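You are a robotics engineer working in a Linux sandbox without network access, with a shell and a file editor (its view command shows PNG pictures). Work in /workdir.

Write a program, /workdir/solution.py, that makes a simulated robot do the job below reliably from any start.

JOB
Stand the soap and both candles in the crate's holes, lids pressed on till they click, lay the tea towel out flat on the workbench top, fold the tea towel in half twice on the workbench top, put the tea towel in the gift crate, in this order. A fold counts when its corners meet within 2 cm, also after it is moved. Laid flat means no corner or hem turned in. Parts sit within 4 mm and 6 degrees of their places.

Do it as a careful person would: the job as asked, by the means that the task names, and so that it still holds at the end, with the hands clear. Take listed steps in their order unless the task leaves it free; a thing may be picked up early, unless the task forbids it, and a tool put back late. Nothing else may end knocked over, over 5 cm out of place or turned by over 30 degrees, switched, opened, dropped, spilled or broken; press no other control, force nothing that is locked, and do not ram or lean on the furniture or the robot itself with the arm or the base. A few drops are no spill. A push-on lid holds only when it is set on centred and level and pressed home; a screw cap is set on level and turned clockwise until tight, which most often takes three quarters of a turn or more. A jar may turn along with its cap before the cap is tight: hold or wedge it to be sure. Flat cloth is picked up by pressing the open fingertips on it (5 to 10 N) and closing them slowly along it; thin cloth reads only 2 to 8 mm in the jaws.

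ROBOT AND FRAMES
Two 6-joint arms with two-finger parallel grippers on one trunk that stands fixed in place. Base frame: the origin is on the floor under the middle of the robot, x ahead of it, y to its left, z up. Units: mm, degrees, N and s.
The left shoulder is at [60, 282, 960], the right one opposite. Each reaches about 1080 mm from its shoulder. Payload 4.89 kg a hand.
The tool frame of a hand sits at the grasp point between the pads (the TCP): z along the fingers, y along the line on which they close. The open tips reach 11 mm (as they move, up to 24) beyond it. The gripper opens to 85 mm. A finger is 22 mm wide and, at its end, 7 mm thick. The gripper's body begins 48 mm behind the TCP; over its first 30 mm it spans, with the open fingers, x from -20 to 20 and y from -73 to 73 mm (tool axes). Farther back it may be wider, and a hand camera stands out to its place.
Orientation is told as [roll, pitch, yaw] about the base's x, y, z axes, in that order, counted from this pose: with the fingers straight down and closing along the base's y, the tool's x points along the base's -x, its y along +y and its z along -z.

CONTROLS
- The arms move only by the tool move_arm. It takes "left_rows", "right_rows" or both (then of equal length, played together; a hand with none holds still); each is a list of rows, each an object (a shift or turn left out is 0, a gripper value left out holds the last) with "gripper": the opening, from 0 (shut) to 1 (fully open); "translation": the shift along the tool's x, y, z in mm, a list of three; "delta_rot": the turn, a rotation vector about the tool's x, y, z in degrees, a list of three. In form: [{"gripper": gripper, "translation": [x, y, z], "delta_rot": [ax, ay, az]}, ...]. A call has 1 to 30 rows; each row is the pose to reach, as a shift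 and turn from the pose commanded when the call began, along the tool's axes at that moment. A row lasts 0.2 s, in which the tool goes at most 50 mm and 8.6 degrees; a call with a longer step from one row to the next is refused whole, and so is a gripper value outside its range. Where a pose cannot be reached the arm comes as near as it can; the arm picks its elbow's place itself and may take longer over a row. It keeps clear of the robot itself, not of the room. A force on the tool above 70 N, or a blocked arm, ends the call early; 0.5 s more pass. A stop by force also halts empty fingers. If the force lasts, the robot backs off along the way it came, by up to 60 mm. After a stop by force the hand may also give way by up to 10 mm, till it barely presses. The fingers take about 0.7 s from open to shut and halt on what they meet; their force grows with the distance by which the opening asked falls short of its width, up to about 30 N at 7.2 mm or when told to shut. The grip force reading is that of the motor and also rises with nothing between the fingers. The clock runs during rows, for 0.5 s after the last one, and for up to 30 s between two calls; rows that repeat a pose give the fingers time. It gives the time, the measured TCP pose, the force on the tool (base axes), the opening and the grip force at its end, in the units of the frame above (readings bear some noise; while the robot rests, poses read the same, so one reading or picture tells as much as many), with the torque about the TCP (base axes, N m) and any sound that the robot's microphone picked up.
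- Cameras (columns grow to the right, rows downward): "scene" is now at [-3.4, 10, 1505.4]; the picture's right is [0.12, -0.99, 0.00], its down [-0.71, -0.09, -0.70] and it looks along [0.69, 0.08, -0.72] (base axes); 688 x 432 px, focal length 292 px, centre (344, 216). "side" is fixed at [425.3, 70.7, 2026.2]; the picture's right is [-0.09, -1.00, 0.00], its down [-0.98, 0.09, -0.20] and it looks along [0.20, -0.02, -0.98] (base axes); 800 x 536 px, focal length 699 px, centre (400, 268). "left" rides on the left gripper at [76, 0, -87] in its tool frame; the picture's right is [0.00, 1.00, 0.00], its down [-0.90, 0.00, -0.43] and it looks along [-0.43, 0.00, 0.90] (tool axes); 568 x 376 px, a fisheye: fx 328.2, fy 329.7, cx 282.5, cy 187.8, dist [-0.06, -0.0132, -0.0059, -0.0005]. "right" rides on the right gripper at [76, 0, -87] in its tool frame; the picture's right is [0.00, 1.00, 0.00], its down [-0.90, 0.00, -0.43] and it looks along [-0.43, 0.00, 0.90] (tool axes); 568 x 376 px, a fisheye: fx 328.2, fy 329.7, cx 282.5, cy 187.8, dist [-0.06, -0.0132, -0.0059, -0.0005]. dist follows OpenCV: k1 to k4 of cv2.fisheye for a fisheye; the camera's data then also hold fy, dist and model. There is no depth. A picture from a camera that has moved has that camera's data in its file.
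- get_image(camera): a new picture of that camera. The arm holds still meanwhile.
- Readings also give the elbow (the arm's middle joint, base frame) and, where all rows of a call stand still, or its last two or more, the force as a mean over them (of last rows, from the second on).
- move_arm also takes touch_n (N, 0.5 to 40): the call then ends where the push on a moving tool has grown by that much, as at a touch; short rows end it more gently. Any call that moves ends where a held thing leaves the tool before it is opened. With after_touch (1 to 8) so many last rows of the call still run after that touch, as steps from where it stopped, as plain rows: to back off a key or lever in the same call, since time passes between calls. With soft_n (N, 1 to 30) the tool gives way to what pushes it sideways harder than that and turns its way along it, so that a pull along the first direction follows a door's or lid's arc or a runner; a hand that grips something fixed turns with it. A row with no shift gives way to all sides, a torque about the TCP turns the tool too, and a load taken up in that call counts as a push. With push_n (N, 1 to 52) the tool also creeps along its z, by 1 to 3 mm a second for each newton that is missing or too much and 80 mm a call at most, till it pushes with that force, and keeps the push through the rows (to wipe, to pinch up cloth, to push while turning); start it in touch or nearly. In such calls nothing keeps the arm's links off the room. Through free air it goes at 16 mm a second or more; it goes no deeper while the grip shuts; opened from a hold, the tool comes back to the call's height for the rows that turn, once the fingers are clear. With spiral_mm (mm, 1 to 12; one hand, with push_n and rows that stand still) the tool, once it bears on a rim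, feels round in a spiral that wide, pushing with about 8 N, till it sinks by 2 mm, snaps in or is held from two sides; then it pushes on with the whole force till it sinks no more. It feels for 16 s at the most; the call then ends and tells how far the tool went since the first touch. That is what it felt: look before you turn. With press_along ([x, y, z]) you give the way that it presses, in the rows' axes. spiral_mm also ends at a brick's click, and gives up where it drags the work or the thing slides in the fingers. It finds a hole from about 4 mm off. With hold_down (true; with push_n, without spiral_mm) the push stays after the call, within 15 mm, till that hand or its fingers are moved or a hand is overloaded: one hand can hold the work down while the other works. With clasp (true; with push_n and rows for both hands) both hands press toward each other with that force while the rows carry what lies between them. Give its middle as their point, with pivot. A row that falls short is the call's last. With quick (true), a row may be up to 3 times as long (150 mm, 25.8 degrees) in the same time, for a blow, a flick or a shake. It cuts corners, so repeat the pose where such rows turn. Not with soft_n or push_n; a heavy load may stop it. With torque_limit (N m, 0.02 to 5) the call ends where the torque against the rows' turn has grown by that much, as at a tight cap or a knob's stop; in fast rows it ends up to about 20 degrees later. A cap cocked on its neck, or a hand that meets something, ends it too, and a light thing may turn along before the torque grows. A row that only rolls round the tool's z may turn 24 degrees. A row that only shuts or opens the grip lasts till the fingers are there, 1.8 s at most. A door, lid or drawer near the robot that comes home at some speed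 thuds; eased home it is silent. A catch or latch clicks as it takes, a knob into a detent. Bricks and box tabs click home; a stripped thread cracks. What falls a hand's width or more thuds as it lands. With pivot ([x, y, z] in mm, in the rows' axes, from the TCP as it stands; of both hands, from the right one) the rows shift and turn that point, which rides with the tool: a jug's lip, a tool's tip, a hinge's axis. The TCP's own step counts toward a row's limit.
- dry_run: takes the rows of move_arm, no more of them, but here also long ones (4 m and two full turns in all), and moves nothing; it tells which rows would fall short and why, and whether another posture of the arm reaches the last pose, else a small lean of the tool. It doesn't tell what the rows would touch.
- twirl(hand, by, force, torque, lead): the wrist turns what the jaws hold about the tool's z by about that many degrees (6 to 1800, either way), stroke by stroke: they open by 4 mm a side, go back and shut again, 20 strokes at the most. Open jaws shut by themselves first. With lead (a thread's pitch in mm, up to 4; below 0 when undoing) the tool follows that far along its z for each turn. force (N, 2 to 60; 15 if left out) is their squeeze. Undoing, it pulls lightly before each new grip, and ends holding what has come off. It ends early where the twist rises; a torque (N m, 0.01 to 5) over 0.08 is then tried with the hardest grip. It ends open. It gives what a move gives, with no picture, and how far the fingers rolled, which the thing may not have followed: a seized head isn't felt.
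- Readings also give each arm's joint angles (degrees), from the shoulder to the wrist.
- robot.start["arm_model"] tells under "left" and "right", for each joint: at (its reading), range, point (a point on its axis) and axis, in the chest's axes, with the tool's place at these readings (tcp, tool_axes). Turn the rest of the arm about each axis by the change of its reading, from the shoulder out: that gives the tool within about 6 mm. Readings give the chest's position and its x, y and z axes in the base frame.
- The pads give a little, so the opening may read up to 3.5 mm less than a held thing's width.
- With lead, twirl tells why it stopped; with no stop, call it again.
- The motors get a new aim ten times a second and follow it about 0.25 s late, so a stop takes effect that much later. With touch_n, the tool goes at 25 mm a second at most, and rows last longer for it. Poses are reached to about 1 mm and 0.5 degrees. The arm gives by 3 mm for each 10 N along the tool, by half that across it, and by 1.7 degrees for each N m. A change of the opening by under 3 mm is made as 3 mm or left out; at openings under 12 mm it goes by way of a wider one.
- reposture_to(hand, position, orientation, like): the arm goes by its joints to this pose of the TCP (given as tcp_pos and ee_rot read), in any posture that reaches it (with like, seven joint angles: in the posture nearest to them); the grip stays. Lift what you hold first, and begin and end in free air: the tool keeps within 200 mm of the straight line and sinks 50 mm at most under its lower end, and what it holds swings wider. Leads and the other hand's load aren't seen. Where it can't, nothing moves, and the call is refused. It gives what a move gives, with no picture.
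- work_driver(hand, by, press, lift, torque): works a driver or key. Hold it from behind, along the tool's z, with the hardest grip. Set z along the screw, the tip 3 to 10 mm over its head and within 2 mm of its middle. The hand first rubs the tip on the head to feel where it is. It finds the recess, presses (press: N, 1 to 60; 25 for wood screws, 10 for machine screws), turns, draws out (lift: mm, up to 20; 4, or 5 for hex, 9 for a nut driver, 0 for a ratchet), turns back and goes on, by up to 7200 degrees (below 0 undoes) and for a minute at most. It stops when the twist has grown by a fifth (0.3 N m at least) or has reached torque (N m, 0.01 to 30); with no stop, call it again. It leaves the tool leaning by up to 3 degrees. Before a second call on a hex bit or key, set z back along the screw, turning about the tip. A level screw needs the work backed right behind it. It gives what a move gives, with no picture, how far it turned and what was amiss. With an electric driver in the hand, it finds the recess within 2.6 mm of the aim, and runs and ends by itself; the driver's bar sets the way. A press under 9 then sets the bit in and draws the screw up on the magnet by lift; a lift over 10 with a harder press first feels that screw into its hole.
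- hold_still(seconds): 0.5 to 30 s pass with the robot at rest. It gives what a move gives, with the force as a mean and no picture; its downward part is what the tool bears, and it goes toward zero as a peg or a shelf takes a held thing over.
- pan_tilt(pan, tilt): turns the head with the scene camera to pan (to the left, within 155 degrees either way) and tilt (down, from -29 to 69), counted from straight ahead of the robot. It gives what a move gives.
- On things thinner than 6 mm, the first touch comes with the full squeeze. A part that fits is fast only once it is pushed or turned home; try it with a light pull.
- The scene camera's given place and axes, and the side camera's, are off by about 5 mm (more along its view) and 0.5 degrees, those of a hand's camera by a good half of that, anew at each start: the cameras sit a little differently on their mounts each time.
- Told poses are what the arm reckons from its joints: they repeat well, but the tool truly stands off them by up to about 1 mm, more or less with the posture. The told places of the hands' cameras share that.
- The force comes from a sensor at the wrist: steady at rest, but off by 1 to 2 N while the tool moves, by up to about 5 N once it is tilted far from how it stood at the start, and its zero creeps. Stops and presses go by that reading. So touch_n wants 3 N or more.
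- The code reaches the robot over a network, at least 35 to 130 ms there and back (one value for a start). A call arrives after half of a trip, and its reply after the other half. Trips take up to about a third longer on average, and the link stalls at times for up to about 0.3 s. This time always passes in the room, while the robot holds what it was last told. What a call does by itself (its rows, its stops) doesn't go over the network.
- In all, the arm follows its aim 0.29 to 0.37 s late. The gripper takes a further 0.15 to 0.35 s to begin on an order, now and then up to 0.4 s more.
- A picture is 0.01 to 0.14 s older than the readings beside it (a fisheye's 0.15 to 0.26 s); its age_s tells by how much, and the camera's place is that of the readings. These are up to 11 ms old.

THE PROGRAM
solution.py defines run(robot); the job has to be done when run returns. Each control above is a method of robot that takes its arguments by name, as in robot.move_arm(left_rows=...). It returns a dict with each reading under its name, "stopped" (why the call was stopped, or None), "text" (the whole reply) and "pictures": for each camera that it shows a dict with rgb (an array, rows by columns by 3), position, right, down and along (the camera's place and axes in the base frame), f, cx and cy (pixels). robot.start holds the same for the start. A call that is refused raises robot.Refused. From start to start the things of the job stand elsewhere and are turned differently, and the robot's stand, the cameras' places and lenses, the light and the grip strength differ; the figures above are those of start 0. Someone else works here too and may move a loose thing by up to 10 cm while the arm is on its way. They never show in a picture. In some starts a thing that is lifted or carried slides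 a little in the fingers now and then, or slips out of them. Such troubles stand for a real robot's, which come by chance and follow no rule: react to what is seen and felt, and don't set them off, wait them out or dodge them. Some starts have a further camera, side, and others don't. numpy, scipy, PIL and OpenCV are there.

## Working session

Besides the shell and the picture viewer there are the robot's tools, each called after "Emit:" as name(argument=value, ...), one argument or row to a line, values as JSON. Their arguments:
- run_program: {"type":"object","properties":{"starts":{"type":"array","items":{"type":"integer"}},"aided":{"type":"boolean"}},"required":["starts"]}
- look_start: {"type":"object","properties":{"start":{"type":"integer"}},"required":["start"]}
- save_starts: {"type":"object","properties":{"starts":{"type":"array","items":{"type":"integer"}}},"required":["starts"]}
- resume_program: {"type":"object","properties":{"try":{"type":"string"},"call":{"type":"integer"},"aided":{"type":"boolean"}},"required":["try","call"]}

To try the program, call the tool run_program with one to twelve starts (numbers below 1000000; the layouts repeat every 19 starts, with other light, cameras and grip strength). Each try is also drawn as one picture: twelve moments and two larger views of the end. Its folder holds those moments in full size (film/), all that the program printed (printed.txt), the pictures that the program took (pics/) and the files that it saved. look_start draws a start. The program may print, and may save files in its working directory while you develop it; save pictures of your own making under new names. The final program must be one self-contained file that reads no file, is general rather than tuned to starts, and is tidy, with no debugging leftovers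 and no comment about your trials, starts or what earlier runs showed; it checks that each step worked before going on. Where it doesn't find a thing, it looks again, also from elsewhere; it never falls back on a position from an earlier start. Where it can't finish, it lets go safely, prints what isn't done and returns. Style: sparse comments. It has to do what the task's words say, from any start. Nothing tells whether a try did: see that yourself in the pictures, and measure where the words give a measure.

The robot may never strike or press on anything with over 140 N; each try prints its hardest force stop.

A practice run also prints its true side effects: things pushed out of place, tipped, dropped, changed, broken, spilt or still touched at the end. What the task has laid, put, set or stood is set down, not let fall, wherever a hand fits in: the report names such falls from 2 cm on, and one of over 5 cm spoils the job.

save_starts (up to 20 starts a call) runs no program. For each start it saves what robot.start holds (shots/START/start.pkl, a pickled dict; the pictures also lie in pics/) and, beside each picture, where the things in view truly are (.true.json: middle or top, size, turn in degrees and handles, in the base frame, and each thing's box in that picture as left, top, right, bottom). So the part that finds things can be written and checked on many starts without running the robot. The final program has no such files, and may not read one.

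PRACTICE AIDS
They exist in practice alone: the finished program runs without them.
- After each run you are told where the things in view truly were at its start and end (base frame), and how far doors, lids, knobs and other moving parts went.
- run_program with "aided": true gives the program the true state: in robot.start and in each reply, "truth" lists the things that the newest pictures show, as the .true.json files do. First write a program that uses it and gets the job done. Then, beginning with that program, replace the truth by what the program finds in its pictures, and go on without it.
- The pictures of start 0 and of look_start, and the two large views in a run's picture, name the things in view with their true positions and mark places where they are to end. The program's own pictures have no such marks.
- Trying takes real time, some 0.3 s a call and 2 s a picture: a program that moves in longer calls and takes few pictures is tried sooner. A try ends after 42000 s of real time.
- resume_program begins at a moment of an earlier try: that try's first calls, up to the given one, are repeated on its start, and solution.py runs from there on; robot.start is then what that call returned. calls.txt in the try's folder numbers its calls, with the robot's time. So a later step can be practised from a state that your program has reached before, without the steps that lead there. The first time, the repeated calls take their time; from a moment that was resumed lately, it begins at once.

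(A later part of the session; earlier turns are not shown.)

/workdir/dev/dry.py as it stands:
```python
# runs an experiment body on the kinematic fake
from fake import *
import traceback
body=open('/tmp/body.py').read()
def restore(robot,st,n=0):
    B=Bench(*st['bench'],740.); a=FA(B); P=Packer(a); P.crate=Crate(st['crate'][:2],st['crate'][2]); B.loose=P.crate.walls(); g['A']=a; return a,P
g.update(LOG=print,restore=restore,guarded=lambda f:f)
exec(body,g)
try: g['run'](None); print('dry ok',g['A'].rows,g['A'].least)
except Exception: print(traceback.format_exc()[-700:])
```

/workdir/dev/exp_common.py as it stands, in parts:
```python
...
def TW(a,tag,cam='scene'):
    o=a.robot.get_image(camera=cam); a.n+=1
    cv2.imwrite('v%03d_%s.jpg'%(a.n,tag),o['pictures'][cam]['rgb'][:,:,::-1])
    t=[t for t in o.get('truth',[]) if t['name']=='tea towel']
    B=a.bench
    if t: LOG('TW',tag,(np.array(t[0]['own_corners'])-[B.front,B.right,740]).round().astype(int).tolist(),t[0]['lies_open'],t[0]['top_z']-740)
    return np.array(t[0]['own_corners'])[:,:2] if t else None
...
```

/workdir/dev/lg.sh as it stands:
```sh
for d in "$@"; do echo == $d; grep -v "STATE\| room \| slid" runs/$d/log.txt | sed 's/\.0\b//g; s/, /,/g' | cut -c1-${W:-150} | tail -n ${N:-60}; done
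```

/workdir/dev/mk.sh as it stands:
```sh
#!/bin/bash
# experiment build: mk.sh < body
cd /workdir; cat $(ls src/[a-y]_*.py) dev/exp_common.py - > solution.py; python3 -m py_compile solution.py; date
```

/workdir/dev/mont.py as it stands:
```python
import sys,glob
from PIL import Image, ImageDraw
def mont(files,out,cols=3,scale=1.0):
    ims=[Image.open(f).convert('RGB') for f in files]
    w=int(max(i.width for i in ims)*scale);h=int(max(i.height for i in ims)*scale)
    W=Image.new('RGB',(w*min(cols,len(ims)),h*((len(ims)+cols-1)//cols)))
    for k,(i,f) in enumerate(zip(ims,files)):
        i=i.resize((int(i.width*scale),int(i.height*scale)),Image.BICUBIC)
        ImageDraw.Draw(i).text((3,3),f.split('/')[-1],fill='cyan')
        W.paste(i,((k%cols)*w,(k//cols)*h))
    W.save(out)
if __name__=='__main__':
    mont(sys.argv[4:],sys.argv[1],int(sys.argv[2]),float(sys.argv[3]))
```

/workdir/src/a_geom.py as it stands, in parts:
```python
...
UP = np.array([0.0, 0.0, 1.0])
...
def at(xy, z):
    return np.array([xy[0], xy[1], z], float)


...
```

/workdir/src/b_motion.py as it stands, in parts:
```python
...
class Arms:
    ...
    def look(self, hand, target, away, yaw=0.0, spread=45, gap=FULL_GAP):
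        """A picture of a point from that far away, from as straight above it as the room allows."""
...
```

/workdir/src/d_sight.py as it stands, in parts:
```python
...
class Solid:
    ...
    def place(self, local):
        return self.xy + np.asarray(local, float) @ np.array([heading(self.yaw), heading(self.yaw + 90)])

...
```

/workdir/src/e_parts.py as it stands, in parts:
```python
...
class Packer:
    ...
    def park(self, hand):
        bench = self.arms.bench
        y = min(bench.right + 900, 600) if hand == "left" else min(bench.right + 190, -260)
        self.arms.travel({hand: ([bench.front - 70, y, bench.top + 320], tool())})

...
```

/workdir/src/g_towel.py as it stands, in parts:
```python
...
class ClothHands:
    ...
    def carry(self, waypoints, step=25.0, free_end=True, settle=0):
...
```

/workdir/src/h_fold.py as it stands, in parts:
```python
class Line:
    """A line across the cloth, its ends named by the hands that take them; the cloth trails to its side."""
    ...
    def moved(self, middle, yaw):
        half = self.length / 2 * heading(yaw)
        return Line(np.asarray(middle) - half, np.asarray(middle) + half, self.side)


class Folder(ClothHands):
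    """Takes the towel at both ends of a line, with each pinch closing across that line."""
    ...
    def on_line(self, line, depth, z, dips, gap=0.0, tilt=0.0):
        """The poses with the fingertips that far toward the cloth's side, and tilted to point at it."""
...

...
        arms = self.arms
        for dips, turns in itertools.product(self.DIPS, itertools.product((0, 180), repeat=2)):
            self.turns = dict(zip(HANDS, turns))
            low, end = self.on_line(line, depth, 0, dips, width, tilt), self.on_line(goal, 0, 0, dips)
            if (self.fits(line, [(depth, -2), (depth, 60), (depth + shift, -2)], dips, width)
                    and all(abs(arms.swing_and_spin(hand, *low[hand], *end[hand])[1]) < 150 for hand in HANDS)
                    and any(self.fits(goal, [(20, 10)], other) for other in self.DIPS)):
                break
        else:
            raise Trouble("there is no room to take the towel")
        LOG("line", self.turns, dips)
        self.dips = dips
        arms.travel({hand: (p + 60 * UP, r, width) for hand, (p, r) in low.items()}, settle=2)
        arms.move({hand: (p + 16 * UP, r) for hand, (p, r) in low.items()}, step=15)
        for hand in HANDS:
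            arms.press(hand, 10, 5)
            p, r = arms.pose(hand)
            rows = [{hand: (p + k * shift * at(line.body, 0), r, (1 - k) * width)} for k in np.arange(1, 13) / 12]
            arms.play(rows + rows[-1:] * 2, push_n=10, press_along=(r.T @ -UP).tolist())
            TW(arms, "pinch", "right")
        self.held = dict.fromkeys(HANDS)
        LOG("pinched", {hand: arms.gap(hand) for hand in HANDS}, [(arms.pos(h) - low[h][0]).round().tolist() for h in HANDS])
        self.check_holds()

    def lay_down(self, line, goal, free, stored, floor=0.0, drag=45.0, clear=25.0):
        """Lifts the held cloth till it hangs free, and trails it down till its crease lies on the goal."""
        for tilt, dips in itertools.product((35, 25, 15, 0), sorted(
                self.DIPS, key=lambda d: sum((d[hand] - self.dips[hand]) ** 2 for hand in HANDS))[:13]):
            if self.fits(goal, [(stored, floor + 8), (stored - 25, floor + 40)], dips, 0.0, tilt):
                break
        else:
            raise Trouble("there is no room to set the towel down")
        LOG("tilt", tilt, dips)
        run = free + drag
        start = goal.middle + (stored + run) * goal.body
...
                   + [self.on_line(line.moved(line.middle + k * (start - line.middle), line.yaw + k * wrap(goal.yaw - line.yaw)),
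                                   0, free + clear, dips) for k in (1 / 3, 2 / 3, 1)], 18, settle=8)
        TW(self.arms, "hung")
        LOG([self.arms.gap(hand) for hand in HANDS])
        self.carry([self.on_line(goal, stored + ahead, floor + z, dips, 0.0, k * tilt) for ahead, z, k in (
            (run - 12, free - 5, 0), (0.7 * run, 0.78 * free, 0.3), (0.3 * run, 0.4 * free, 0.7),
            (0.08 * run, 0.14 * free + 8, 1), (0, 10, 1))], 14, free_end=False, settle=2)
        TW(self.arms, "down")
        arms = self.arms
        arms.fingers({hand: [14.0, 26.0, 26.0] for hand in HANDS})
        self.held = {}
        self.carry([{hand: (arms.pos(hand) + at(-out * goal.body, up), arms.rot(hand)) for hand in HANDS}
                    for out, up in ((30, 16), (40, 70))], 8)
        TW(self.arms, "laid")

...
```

View /workdir/viz/m.png

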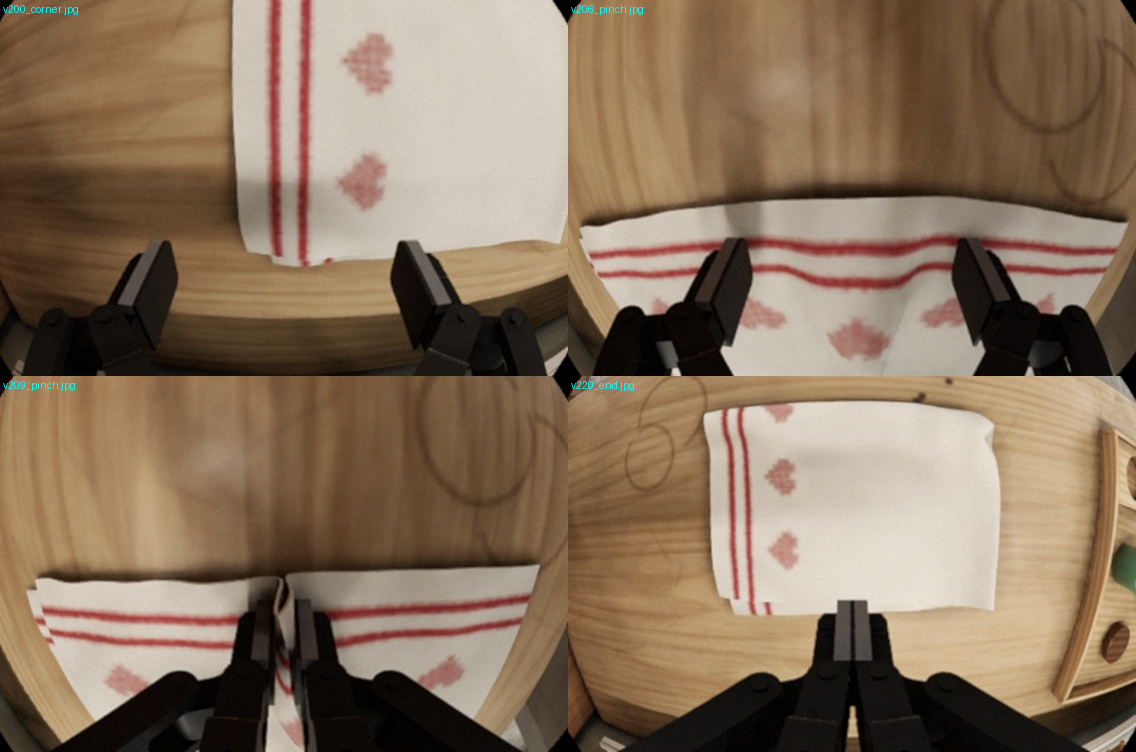

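```bash
cd /workdir && python3 - <<'E'
s=open('src/h_fold.py').read()
s=s.replace("def take_line(self, line, goal, width, depth, shift):","def take_line(self, line, goal, width, depth, shift, tilt=0.0):")
s=s.replace("low, end = self.on_line(line, depth, 0, dips, width), self","low, end = self.on_line(line, depth, 0, dips, width, tilt), self")
s=s.replace("(p + 12 * UP, r) for hand, (p, r) in low","(p + 16 * UP, r) for hand, (p, r) in low")
s=s.replace("self.carry([self.on_line(line, 0, z, self.dips) for z in (30, free + clear)]","self.carry([self.on_line(line, k * stored, z, self.dips) for k, z in ((0, 30), (0, free + clear))]")
open('src/h_fold.py','w').write(s)
E
cat > /tmp/body.py <<'E'
@guarded
def run(robot):
    a,P=restore(robot,{'bench': (418.5, -429.5), 'crate': [643.2, 372.7, 86.5], 'mounts': {'left': [0.49, 2.8, 6.15, 0.02, 0.13, -0.11], 'right': [-1.71, 0.68, -0.32, -0.17, 0.16, 0.07]}},220)
    F=Folder(a,P); o=np.array([418.5,-429.5]); f=418.5
    P.park('right')
    F.ASIDE=26
    l=Line(o+[84,282],o+[84,510])
    goal=l.moved(P.crate.place((0,-35.5+70)),86.5)
    F.take_line(l,goal,62,21,31,7)
    l=Line(o+[84+52,282],o+[84+52,510])
    F.lay_down(l,goal,112,26,6,10,60)
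    P.park('right'); a.look('left',at(P.crate.place((0,-35.5)),740),280,0,15,gap=0); c=TW(a,'end','left')
E
bash dev/mk.sh < /tmp/body.py; python3 dev/dry.py | tail -4; grep -n "class Crate" -A42 src/d_sight.py | head -70
```

```text
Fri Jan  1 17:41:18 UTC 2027
pinched {'left': 2.4, 'right': 2.4} [[31.0, 0.0, 16.0], [31.0, 0.0, 16.0]]
tilt 25 {'left': 0, 'right': 0}
[2.4, 2.4]
dry ok 161 17.608212456119077
99:class Crate(Solid):
100-    """Its x runs along the row of holes, its y from the towel's compartment to the holes."""
101-
102-    FLOOR, INSERT, RIM = BENCH_TOP + 6, BENCH_TOP + 26, BENCH_TOP + 32
103-
104-    def __init__(self, xy, yaw):
105-        super().__init__(xy, yaw, (153.0, 152.0), 0.0, self.RIM)
106-
107-    def box(self, local, half, top, radius=0.0):
108-        return Solid(self.place(local), self.yaw, half, radius, top)
109-
110-    def slot(self):
111-        return self.box((0, 110), (35.7, 13.0), self.INSERT)
112-
113-    def holes(self):
114-        return [self.box((x, 110), (0, 0), self.INSERT, 25.6) for x in (-97, 97)]
115-
116-    def compartment(self):
117-        return self.box((0, -35.5), (147, 110.5), self.FLOOR)
118-
119-    def walls(self):
120-        return ([self.box((x, 0), (3, 152), self.RIM) for x in (-150, 150)]
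121-                + [self.box((0, y), (153, 3), self.RIM) for y in (-149, 149)]
122-                + [self.box((0, 110.5), (147, 35.5), self.INSERT)])
123-
124-    def edges(self, _=None):
125-        """Points at which the lit top faces end, and the way in which it gets darker."""
126-        points, normals = [], []
127-        for solid in (self.slot(), *self.holes(), self.box((0, 0), (147, 146), self.RIM)):
128-            p, n = solid.rim(3.0 if solid.top == self.INSERT else 6.0)
129-            points.append(np.column_stack([p, np.full(len(p), solid.top)]))
130-            normals.append(-n)
131-        p = self.place([(x, 75) for x in range(-135, 136, 6)])
132-        points.append(np.column_stack([p, np.full(len(p), self.INSERT)]))
133-        normals.append(np.tile(heading(self.yaw - 90), (len(p), 1)))
134-        return np.vstack(points), np.vstack(normals)
135-
136-    def snap(self, shot, reaches=(6, 3, 2)):
137-        return snap_to_edges(self, shot, shot.layers()["light"], reaches, 0.045).sum()
138-
139-
140-def find_crate(shot, bench, yaws=range(0, 360, 2)):
141-    step = 3.0
```

```bash
cd /workdir && cat /tmp/body.py && wc -l src/*.py && cat dev/exp_common.py && cat dev/mk.sh
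```

```text
@guarded
def run(robot):
    a,P=restore(robot,{'bench': (418.5, -429.5), 'crate': [643.2, 372.7, 86.5], 'mounts': {'left': [0.49, 2.8, 6.15, 0.02, 0.13, -0.11], 'right': [-1.71, 0.68, -0.32, -0.17, 0.16, 0.07]}},220)
    F=Folder(a,P); o=np.array([418.5,-429.5]); f=418.5
    P.park('right')
    F.ASIDE=26
    l=Line(o+[84,282],o+[84,510])
    goal=l.moved(P.crate.place((0,-35.5+70)),86.5)
    F.take_line(l,goal,62,21,31,7)
    l=Line(o+[84+52,282],o+[84+52,510])
    F.lay_down(l,goal,112,26,6,10,60)
    P.park('right'); a.look('left',at(P.crate.place((0,-35.5)),740),280,0,15,gap=0); c=TW(a,'end','left')
   83 src/a_geom.py
  310 src/b_motion.py
  165 src/c_camera.py
  263 src/d_sight.py
  380 src/e_parts.py
  171 src/f_cloth.py
  316 src/g_towel.py
   92 src/h_fold.py
 1780 total
import time
ARMS=[]
def LOG(*a):
    f=lambda v: np.round(v,1).tolist() if isinstance(v,(np.ndarray,float,np.floating)) else v
    print('%.0f'%ARMS[0].state.get('t',0),'c%d'%ARMS[0].n,*[f(v) for v in a],file=open('log.txt','a'))
_init=Trouble.__init__
def _logged(self,*a): _init(self,*a); LOG('TROUBLE',*a)
Trouble.__init__=_logged
class XArms(Arms):
    dt=0;n=0
    def __init__(self,robot): super().__init__(robot); ARMS.append(self)
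    def call(self,name,**kw):
        t=time.time(); o=super().call(name,**kw); self.dt=time.time()-t
        self.n=getattr(self,'n',0)+1
        return o
    def shot(self,camera):
        sh=super().shot(camera)
        self.n+=1; self.k=self.n
        import pickle
        pickle.dump((sh,getattr(self,'bench',None)),open('shot%03d.pkl'%self.k,'wb')) if 0 else pickle.dump(dict(sh=dict(sh.__dict__),bench=self.bench and (self.bench.front,self.bench.right)),open('shot%03d.pkl'%self.k,'wb'))
        return sh
    def show(s,tag,hs=HANDS):
        o=s.state
        print(tag,'t',o.get('t'),'real %.0f'%s.dt,('STOP '+o['stopped'][:70]) if o.get('stopped') else '',*[(h[0],o[h+'_tcp_pos'],o[h+'_wrist_force'],o[h+'_finger_gap']) for h in hs],flush=True)
    def tw(s,cam='scene',tag=''):
        o=s.robot.get_image(camera=cam)
        t=[t for t in o['truth'] if t['name']=='tea towel']
        if t: print('   towel',tag,str(t[0]['own_corners']).replace('.0',''),t[0]['lies_open'],t[0]['top_z'],flush=True)
        return np.array(t[0]['own_corners']) if t else None
def setup(robot):
    a=XArms(robot)
    T=robot.start.get('truth') or []
    if not any(t['name']=='workbench top' for t in T): T=robot.get_image(camera='scene')['truth']
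    b=[t for t in T if t['name']=='workbench top'][0]
    a.bench=Bench(b['top'][0]-229.5,b['top'][1]-590,740.0)
    a.truth=T
    return a
def lean_for(a,hand,p,yaws,pitches=(0,10,-10,20,-20,30,-30,40,-40,50),margin=15,alone=True):
    for pt in pitches:
        for y in yaws:
            if a.clearance({hand:(p,tool(y,pt))},alone)>margin: return y,pt
    raise Trouble('no lean %s %s %s'%(hand,p,yaws))
def tcp_for(xy,z,R,gap):
    """TCP so that the tips' lowest edge is at xy,z"""
    x=R[:,0]; e=-11*x*np.clip(x[2]/0.15,-1,1)
    return at(xy,z)-tip_reach(gap)*R[:,2]-e
def pinch(a,hand,xy,R,g=55,push=7,pics=True,n=8):
    p=tcp_for(xy,743,R,g)
    a.move({hand:(p+[0,0,60],R,g)})
    if pics: a.tw(hand)
    a.move({hand:(p,R,g)},step=20)
    a.fingers({hand:[g]*3+list(np.linspace(g,0,n+1)[1:])},push_n=push); a.show('pinched',[hand])
    if pics: a.tw(hand)
CAM_AT=np.array([76.0,0,-87]); CAM_AX=np.array([-0.4307,0,0.9025])
def look_pose(target,d,yaw,pitch):
    R=tool(yaw,pitch); return np.asarray(target,float)-R@(CAM_AT+d*CAM_AX),R
def thing(T,name): return [t for t in T if t['name']==name and 'centre' in t]
def TW(a,tag,cam='scene'):
    o=a.robot.get_image(camera=cam); a.n+=1
    cv2.imwrite('v%03d_%s.jpg'%(a.n,tag),o['pictures'][cam]['rgb'][:,:,::-1])
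    t=[t for t in o.get('truth',[]) if t['name']=='tea towel']
    B=a.bench
    if t: LOG('TW',tag,(np.array(t[0]['own_corners'])-[B.front,B.right,740]).round().astype(int).tolist(),t[0]['lies_open'],t[0]['top_z']-740)
    return np.array(t[0]['own_corners'])[:,:2] if t else None
def keep(a,P,**kw):
    import pickle
    return dict(bench=(float(a.bench.front),float(a.bench.right)),crate=np.round([*P.crate.xy,P.crate.yaw],1).tolist(),mounts={h:m.round(2).tolist() for h,m in a.mounts.items()},**kw)
def guarded(f):
    def run(robot):
        try: f(robot)
        except Exception as e:
            import traceback
            LOG('CRASH',repr(e)[:200],' '.join('%s:%d'%(q.name,q.lineno) for q in traceback.extract_tb(e.__traceback__)))
    return run
def restore(robot,st,n=0):
    a=XArms(robot); a.n=n; a.bench=Bench(*st['bench'],740.0); a.mounts={h:np.array(m) for h,m in st['mounts'].items()}
    P=Packer(a); P.crate=Crate(st['crate'][:2],st['crate'][2]); a.bench.loose=P.crate.walls()
    return a,P
#!/bin/bash
# experiment build: mk.sh < body
cd /workdir; cat $(ls src/[a-y]_*.py) dev/exp_common.py - > solution.py; python3 -m py_compile solution.py; date
```

Emit:
resume_program(
  try="runs/029_start14",
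  call=220,
  aided=true,
)

```text
start 14: the program ran to its end; ended at 610 s after 16 calls; force stops 0; side effects: none; picture: runs/030_start14/film.png
truly, at the start (base frame, mm): green potted candle middle [626.0, 171.0, 770.0], turned 86.0 degrees; green potted candle middle [638.0, 354.0, 770.0], turned 86.0 degrees; purple soap bar middle [659.0, 261.0, 770.0], turned 94.0 degrees; wooden candle lid middle [724.0, 186.0, 756.0], turned 86.0 degrees; wooden candle lid middle [734.0, 326.0, 756.0], turned 86.0 degrees; tea towel middle [684.0, -299.0, 765.0], its own corners [[678.0, -331.0, 741.0], [769.0, -223.0, 741.0], [653.0, -237.0, 763.0], [548.0, -383.0, 741.0]], 18% lying open; workbench top top [648.0, 160.0, 740.0], turned -90.0 degrees; gift crate top [679.0, 259.0, 746.0], turned 86.0 degrees; ribbon rack leaflet middle [851.0, -60.0, 991.0], turned -90.0 degrees; gift crate middle [644.0, 262.0, 756.0], turned 86.0 degrees; candle pyramid leaflet middle [851.0, 380.0, 991.0], turned -90.0 degrees
truly, at the end (base frame, mm): green potted candle middle [535.0, 286.0, 770.0], turned 87.0 degrees; green potted candle middle [547.0, 470.0, 770.0], turned 86.0 degrees; purple soap bar middle [585.0, 384.0, 770.0], turned 107.0 degrees; wooden candle lid middle [672.0, 300.0, 756.0], turned 86.0 degrees; wooden candle lid middle [682.0, 440.0, 756.0], turned 86.0 degrees; tea towel middle [640.0, 376.0, 767.0], its own corners [[689.0, 271.0, 753.0], [689.0, 262.0, 771.0], [661.0, 262.0, 752.0], [689.0, 262.0, 762.0]], 20% lying open; workbench top top [648.0, 160.0, 740.0], turned -90.0 degrees; gift crate top [627.0, 373.0, 746.0], turned 86.0 degrees; gift crate middle [592.0, 375.0, 756.0], turned 86.0 degrees; yellow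 baby t-shirt middle [678.0, 650.0, 763.0], its own corners (two of the hem, then the upper outer ends) [[734.0, 601.0, 775.0], [582.0, 600.0, 742.0], [664.0, 746.0, 741.0], [753.0, 618.0, 767.0]], the middle of its top edge [745.0, 605.0, 742.0], 25% lying open; candle pyramid leaflet middle [851.0, 380.0, 991.0], turned -90.0 degrees
```

```bash
cd /workdir && W=300 bash dev/lg.sh 030_start14; python3 dev/mont.py viz/m.png 4 0.75 runs/030_start14/v*
```

```text
== 030_start14
566 c221 line {'left': 0,'right': 0} {'left': 0,'right': 0}
576 c226 TW pinch [[256,290,1],[236,282,4],[230,278,1],[234,284,2]] 0.2 37
581 c229 TW pinch [[264,294,1],[246,284,7],[240,278,1],[244,286,2]] 0.2 38
581 c229 pinched {'left': 6,'right': 8.7} [[31,0,9],[31,0,9]]
581 c229 tilt 25 {'left': 0,'right': 0}
593 c232 TW hung [[342,688,53],[360,690,73],[334,686,60],[334,692,68]] 0.1 206
593 c232 [3.7,8.5]
598 c234 TW down [[310,696,13],[310,686,31],[282,690,10],[310,688,21]] 0.2 72
610 c236 SHORT [[-4,1,-15],[-4,1,-14]] -38.7] right_elbow: [282,-138.8,1188.9] left joints allow a turn about the tool's z of: [60,-290] right joints allow a turn about the tool's z of: [210,-130] chest position: [-0.1,-0.1,960.1] chest axes: [[1,0,0],[0,1,0],[0,0,1]] head pan,tilt: [10,48.9]
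610 c236 TROUBLE the arm fell short
610 c236 CRASH Trouble('the arm fell short') run:1850 run:1869 lay_down:1772 carry:1508
```

```bash
cd /workdir && cat src/a_geom.py src/b_motion.py
```

```text
import copy
import itertools
import math

import cv2
import numpy as np
from scipy import ndimage, optimize
from scipy.spatial.transform import Rotation

HANDS = ("left", "right")
SIDE = {"left": 1.0, "right": -1.0}
OTHER = {"left": "right", "right": "left"}
UP = np.array([0.0, 0.0, 1.0])
FINGERS_DOWN = np.diag([-1.0, 1.0, -1.0])
FULL_GAP = 85.0
GRIP = 20.0
BENCH_TOP = 740.0
CAMERA_AT = np.array([76.0, 0.0, -87.0])
CAMERA_AXIS = np.array([-0.4307, 0.0, 0.9025])


class Trouble(Exception):
    """A step did not work."""


def unit(v):
    v = np.asarray(v, float)
    return v / max(np.linalg.norm(v), 1e-9)


def dist(a, b):
    return float(np.linalg.norm(np.asarray(a, float) - np.asarray(b, float)))


def heading(deg):
    return np.array([math.cos(math.radians(deg)), math.sin(math.radians(deg))])


def bearing(v):
    return math.degrees(math.atan2(v[1], v[0]))


def wrap(deg, period=360.0):
    return (deg + period / 2) % period - period / 2


def normal(v):
    return np.array([-v[1], v[0]])


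def at(xy, z):
    return np.array([xy[0], xy[1], z], float)


def turned(axis, deg):
    return Rotation.from_rotvec(unit(axis) * math.radians(deg)).as_matrix()


def tool(yaw=0.0, pitch=0.0, roll=0.0):
    """Fingers down; pitch swings them toward heading(yaw), roll to the left of it."""
    return Rotation.from_euler("ZYX", [yaw, -pitch, roll], degrees=True).as_matrix() @ FINGERS_DOWN


def stood_up(r):
    """The nearest turn of the hand with the fingers straight down."""
    axis = np.cross(r[:, 2], -UP)
    return turned(axis, math.degrees(math.atan2(np.linalg.norm(axis), -r[2, 2]))) @ r


def angle_between(r0, r1):
    return math.degrees(math.acos(np.clip((np.trace(r0.T @ r1) - 1) / 2, -1, 1)))


def tip_reach(gap):
    """How far the fingertips stand beyond the TCP at an opening."""
    return 24.0 - 57.0 * (1 - math.sqrt(1 - (max(gap / 2 - 5.5, 0) / 57.0) ** 2))


def tips_on(point, r, gap):
    """The TCP at which the lowest edge of the fingertips lies on a point."""
    return np.asarray(point, float) - tip_reach(gap) * r[:, 2] + 11 * r[:, 0] * np.clip(r[2, 0] / 0.15, -1, 1)


# ---------------------------------------------------------------- arms

def arm_posture(hand, p, r):
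    """For one or many poses: spheres that cover the arm, elbow up; the wrist's roll; whether it gets there."""
    s = SIDE[hand]
    x, y, z = np.moveaxis(r, -1, 0)
    wrist = p - 242.0 * z
    base = np.array([60.0, 420.0 * s, 960.0]) + 0 * wrist
    d = wrist - base
    rho = np.hypot(d[..., :1], d[..., 1:2])
    phi = np.arctan2(d[..., 1:2], d[..., :1]) + s * np.arcsin(134.5 / np.maximum(rho, 135))
    ahead = np.concatenate([np.cos(phi), np.sin(phi), 0 * phi], -1)
    out = s * np.cross(UP, ahead)
    link = s * np.cross(z, out)
    size = np.linalg.norm(link, axis=-1, keepdims=True)
    link = link / np.maximum(size, 1e-6)
    knuckle = wrist - 100.0 * link
    run, rise = ((knuckle - base) * ahead).sum(-1, keepdims=True), (knuckle - base)[..., 2:]
    c = (run ** 2 + rise ** 2 - 425.0 ** 2 - 392.2 ** 2) / (2 * 425.0 * 392.2)
    lift = np.arctan2(rise, run) + np.arctan2(392.2 * np.sqrt(np.maximum(1 - c ** 2, 0)), 425.0 + 392.2 * c)
    elbow = base + 425.0 * (np.cos(lift) * ahead + np.sin(lift) * UP)
    spin = np.degrees(np.arctan2((np.cross(x, link) * z).sum(-1), -(link * x).sum(-1)))
    links = [(base - 138 * out, elbow - 138 * out, 62, 9), (elbow - 158 * out, elbow - 7 * out, 65, 4),
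             (elbow - 7 * out, knuckle + 127 * out, 45, 14), (knuckle + 148 * out, knuckle, 53, 6),
             (knuckle - 15 * link, wrist, 48, 5), (wrist - 15 * z, p - 130 * z, 46, 5),
             (p - 92 * z - 40 * y, p - 92 * z + 40 * y, 32, 5), (p - 62 * z - 52 * y, p - 62 * z + 52 * y, 21, 8),
             (p - 108 * z + 40 * x, p - 100 * z + 84 * x, 25, 4)]
    centres = np.concatenate([np.linspace(a, b, n, axis=-2) for a, b, _, n in links], -2)
    radii = np.concatenate([np.full(n, float(radius)) for _, _, radius, n in links])
    reached = ((rho > 170) & (size > 0.25) & (c > -0.9) & (c < 0.95))[..., 0] & (abs(spin) < 168)
    return centres, radii, spin, reached


def apart(centres, radii, others):
    """Least distance between two arms, from the middle of the forearms on."""
    centres, radii, others = centres[..., 19:, :], radii[19:], others[19:]
    squares = ((centres ** 2).sum(-1)[..., None] + (others ** 2).sum(-1) - 2 * centres @ others.T).clip(0)
    return (np.sqrt(squares) - radii[:, None] - radii).min((-1, -2)) - 15


class Bench:
    """The workbench and the furniture around it, as boxes along the base's axes."""

    DEPTH, WIDTH = 459.0, 1180.0

    def __init__(self, front, right, top):
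        self.front, self.right, self.top = front, right, top
        self.back, self.left = front + self.DEPTH, right + self.WIDTH
        self.ledge = front + 368
        f, r, l, z = front, right, self.left, top
        self.boxes = np.array([
            [f - 8, r - 10, z - 40, f + 600, l + 10, z],
            [f - 54, r - 900, 0, f + 600, r - 25, 2200],
            [f - 85, r - 900, 0, f, r - 150, 2200],
            [f - 50, l + 12, 0, f + 600, l + 130, 2400],
            [f + 368, r + 125, z, f + 600, l - 125, z + 115],
            [f + 390, r, z, f + 600, l, z + 230],
            [f + 420, r, z, f + 600, l, 2400],
            [f + 288, r + 80, z + 505, f + 600, l - 80, z + 900]])
        self.loose = []

    def gap(self, centres, radii):
        squares = np.inf
        for box in self.boxes:
            outside = np.maximum(np.maximum(box[:3] - centres, centres - box[3:]), 0)
            squares = np.minimum(squares, np.einsum("...i,...i", outside, outside))
        gaps = np.sqrt(squares)
        low = centres[..., 2] < self.top + 180
        for solid in self.loose if low.any() else ():
            gaps[low] = np.minimum(gaps[low], solid.gap(centres[low]))
        return (gaps - radii).min(-1)


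class Arms:
    """Moves the hands to poses in the base frame and keeps the arms off the furniture."""

    def __init__(self, robot):
        self.robot = robot
        self.state = robot.start
        self.bench = None
        self.mounts = {}
        self.clicks = 0

    def call(self, name, **arguments):
        try:
            self.state = getattr(self.robot, name)(**arguments)
        except self.robot.Refused as refusal:
            raise Trouble(f"{name} was refused: {refusal}") from refusal
        self.clicks += any(sound in str(self.state.get("heard")) for sound in ("snap", "click"))
        return self.state

    def pos(self, hand):
        return np.array(self.state[hand + "_tcp_pos"], float)

    def rot(self, hand):
        return Rotation.from_euler("xyz", self.state[hand + "_ee_rot"], degrees=True).as_matrix() @ FINGERS_DOWN

    def pose(self, hand):
        return self.pos(hand), self.rot(hand)

    def gap(self, hand):
        return float(self.state[hand + "_finger_gap"])

    def force(self, hand):
        return np.array(self.state[hand + "_wrist_force"], float)

    def room(self, hand, p, r, other=None):
        """For one or many poses: the arm's distance from the furniture, and from the other arm at its pose."""
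        centres, radii, _, reached = arm_posture(hand, p, r)
        least = self.bench.gap(centres, radii)
        if other is not None:
            least = np.minimum(least, apart(centres, radii, arm_posture(OTHER[hand], *other[:2])[0]))
        return np.where(reached, least, -1000.0)

    def clearance(self, poses):
        return min(float(self.room(hand, np.asarray(p, float), r, poses.get(OTHER[hand], self.pose(OTHER[hand]))))
                   for hand, (p, r, *_) in poses.items())

    def plan(self, waypoints, step=45.0, swing=8.0, start=None):
        """Rows of poses through waypoints, each a dict of hand: (position, rotation[, gap])."""
        hands = {hand for w in waypoints for hand in w}
        now = {hand: (start[hand][:2] if start and hand in start else self.pose(hand)) for hand in hands}
        rows = []
        for w in waypoints:
            legs = {}
            for hand in hands:
                p0, r0 = now[hand]
                p1, r1, *gap = w.get(hand, now[hand])
                legs[hand] = (p0, np.asarray(p1, float), r0, *self.swing_and_spin(hand, p0, r0, p1, r1), gap)
                now[hand] = (np.asarray(p1, float), r1)
            n = max(max(dist(p0, p1) / step, math.hypot(np.linalg.norm(lean), spin) / swing)
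                    for p0, p1, _, lean, spin, _ in legs.values())
            n = max(1, math.ceil(n))
            for f in np.arange(1, n + 1) / n:
                rows.append({hand: (p0 + f * (p1 - p0),
                                    Rotation.from_rotvec(f * lean, degrees=True).as_matrix() @ r0
                                    @ turned(UP, f * spin), *gap)
                             for hand, (p0, p1, r0, lean, spin, gap) in legs.items()})
        return rows

    @staticmethod
    def swing_and_spin(hand, p0, r0, p1, r1):
        """Splits a turn into a lean of the fingers and a roll that stays in the wrist's range."""
        axis = np.cross(r0[:, 2], r1[:, 2])
        lean = unit(axis) * math.degrees(math.atan2(np.linalg.norm(axis), r0[:, 2] @ r1[:, 2]))
        rest = (Rotation.from_rotvec(lean, degrees=True).as_matrix() @ r0).T @ r1
        spin = math.degrees(math.atan2(rest[1, 0], rest[0, 0]))
        needed = arm_posture(hand, np.asarray(p1, float), r1)[2] - arm_posture(hand, p0, r0)[2]
        return lean, spin + 360 * round((needed - spin) / 360)

    def bend(self, rows, free_end=False):
        """Leans and turns the hands about their fingertips, as little as keeps the arms clear; None if nothing does."""
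        start = {hand: self.pose(hand) for hand in rows[0]}
        rows = [dict(row) for row in (start, *rows) for _ in range(2)]
        for hand in sorted(start, reverse=True):
            others = [self.pose(OTHER[hand]) if len(start) == 1 else row["right"] if hand == "left" else None
                      for row in rows]
            least = min(11.0, self.clearance({hand: start[hand]}) - 1)
            if not free_end:
                least = min(least, max(self.room(hand, *rows[-1][hand][:2], others[-1]) - 1, 0.0))
            for beam in (100, 900):
                path = self.lean_along(hand, [row[hand] for row in rows], others, least, beam, free_end)
                if path:
                    break
            else:
                return None
            for row, pose in zip(rows, path):
                row[hand] = (*pose, *row[hand][2:])
        return [row for last, row in zip([start, *rows], rows)
                if any(dist(last[hand][0], row[hand][0]) + angle_between(last[hand][1], row[hand][1]) > 0.1
                       for hand in row)] or rows[-1:]

    def lean_along(self, hand, poses, others, least, beam, free_end):
        """The cheapest walk over a lattice of leans and turns, a step at the most from pose to pose."""
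        shape, spacing = (15, 15, 7), np.array([8.0, 8.0, 15.0])
        cells = np.indices(shape).reshape(3, -1).T - np.array(shape) // 2
        turns = (Rotation.from_rotvec(cells * spacing * [1, 1, 0], degrees=True)
                 * Rotation.from_rotvec(cells * spacing * [0, 0, 1], degrees=True)).as_matrix()
        effort = np.linalg.norm(cells * spacing, axis=1)
        change = 14.0 * abs(np.indices((3, 3, 3)) - 1).sum(0)

        def leaned(pose, k):
            r = turns[k] @ pose[1]
            return pose[0] + GRIP * (pose[1][:, 2] - r[..., 2]), r

        totals = [np.where(effort == 0, 0.0, 1e9)]
        for pose, other in zip(poses, others):
            cost = effort + ndimage.grey_erosion(totals[-1].reshape(shape), structure=-change, mode="nearest").ravel()
            tried = np.argsort(cost)[:min(beam, (cost < 1e9).sum())]
            room = self.room(hand, *leaned(pose, tried), other)
            if not (room >= least).any():
                return None
            totals.append(np.full(len(cells), 1e9))
            totals[-1][tried] = np.where(room >= least, cost[tried] + 3 * (25 - room.clip(0, 25)), 1e9)
        k = np.argmin(totals[-1] if free_end else effort)
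        if totals[-1][k] >= 1e9:
            return None
        path = []
        for pose, total in zip(poses[::-1], totals[-2::-1]):
            path.append(leaned(pose, k))
            steps = abs(cells - cells[k])
            k = np.argmin(np.where(steps.max(1) <= 1, total + 14.0 * steps.sum(1), np.inf))
        return path[::-1]

    def play(self, rows, **options):
        """Plays rows of poses; returns why they were stopped, if they were."""
        for first in range(0, len(rows), 30):
            arguments = {}
            for hand in rows[0]:
                p0, r0 = self.pose(hand)
                arguments[hand + "_rows"] = []
                for row in rows[first:first + 30]:
                    p, r, *gap = row[hand]
                    entry = {"translation": (r0.T @ (p - p0)).tolist(),
                             "delta_rot": Rotation.from_matrix(r0.T @ r).as_rotvec(degrees=True).tolist()}
                    if gap:
                        entry["gripper"] = min(1.0, gap[0] / FULL_GAP)
                    arguments[hand + "_rows"].append(entry)
            stopped = self.call("move_arm", **arguments, **options)["stopped"]
            if stopped:
                return stopped
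            last = rows[first:first + 30][-1]
            if "push_n" not in options and any(dist(self.pos(hand), pose[0]) > 15 for hand, pose in last.items()):
                LOG("SHORT", [(self.pos(hand) - pose[0]).round().tolist() for hand, pose in last.items()], self.state["text"][-300:].replace("\n", " "))
                return "the arm fell short"
        return None

    def is_clear(self, rows, margin):
        ends = [self.clearance(poses) for poses in ({hand: self.pose(hand) for hand in rows[0]}, rows[-1])]
        least = min(margin, ends[0] - 1, max(ends[1] - 1, 0.0))
        return all(self.clearance(row) >= least for row in rows)

    def move(self, *waypoints, step=45.0, swing=8.0, settle=0, **options):
        rows = self.plan(waypoints, step, swing)
        if not self.is_clear(rows, 2.0):
            raise Trouble("the way is not clear")
        return self.play(rows + rows[-1:] * settle, **options)

    def route(self, goal, step=45.0):
        """Rows through free air to the poses, if need be by way of the open space over the bench's front."""
        bench = self.bench
        detours = [[]]
        for back, height, upright in ((130, 200, False), (130, 260, True), (20, 300, True), (-90, 330, True)):
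            legs = []
            for poses in ({hand: self.pose(hand) for hand in goal}, goal):
                legs.append({hand: ([min(p[0], bench.front + back), max(p[1], bench.right + 130) if upright else p[1],
                                     max(p[2], bench.top + height)], stood_up(r) if upright else r)
                             for hand, (p, r, *_) in poses.items()})
            detours += [legs[:1], legs[1:], legs]
        for margin in (16.0, 9.0):
            for detour in detours:
                rows = self.plan([*detour, goal], step)
                if self.is_clear(rows, margin):
                    return rows
        for detour in detours[0], detours[3]:
            rows = self.bend(self.plan([*detour, goal], step)) if self.clearance(goal) > 0 else None
            if rows is not None:
                return self.plan(rows, step)
        return None

    def travel(self, goal, step=45.0, settle=0):
        rows = self.route(goal, step)
        if rows is None:
            raise Trouble("no clear way was found")
        stopped = self.play(rows + rows[-1:] * settle)
        if stopped:
            raise Trouble(stopped)

    def lower(self, hand, by, touch, step=4.0, **options):
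        """Straight down, till the hand meets something; tells whether it did."""
        p, r = self.pose(hand)
        return self.play(self.plan([{hand: (p - by * UP, r)}], step), touch_n=touch, **options) is not None

    def press(self, hand, force, rows=6, **options):
        self.call("move_arm", **{hand + "_rows": [{}] * rows}, push_n=force,
                  press_along=(self.rot(hand).T @ -UP).tolist(), **options)

    def rise(self, hand, by, step=30.0):
        """Up, and toward the robot where the ledge is in the way."""
        p, r = self.pose(hand)
        for back in (0.0, 0.3, 0.7):
            rows = self.plan([{hand: (p + [-back * by, 0, by], r)}], step)
            if self.is_clear(rows, 2.0) and self.clearance(rows[-1]) > 0:
                return self.play(rows)
        return self.play(self.plan([{hand: (p - by * r[:, 2], r)}], step))

    def fingers(self, gaps, **options):
        """Plays finger openings, a list for each hand, with the hands where they are."""
        return self.call("move_arm", **{hand + "_rows": [{"gripper": min(1.0, float(g) / FULL_GAP)} for g in gs]
                                        for hand, gs in gaps.items()}, **options)["stopped"]

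    def shot(self, camera):
        data = self.robot.get_image(camera=camera)["pictures"][camera]
        return Shot(data, {hand: self.pose(hand) for hand in HANDS}, {hand: self.gap(hand) for hand in HANDS},
                    camera if camera in HANDS else None, self.mounts.get(camera))

    def look(self, hand, target, away, yaw=0.0, spread=45, gap=FULL_GAP):
        """A picture of a point from that far away, from as straight above it as the room allows."""
        sight = turned([0, 1, 0], 13 if gap < 40 else 0) @ CAMERA_AXIS
        turns = [(tool(yaw + dy, pitch, roll), abs(dy)) for dy in range(-spread, spread + 1, 15)
                 for pitch in (-22, -11, -2, 8, 18, 28) for roll in (0, -12, 12, -24, 24, -36, 36)]
        turns.sort(key=lambda turn: math.degrees(math.acos(-(turn[0] @ sight)[2])) + 0.3 * turn[1])
        for r, _ in turns:
            p = np.asarray(target, float) - r @ (CAMERA_AT + away * sight)
            if self.clearance({hand: (p, r)}) > 16 and self.route({hand: (p, r)}) is not None:
                self.travel({hand: (p, r, gap)}, settle=3 if abs(gap - self.gap(hand)) < 5 else 5)
                return self.shot(hand)
        return None
```

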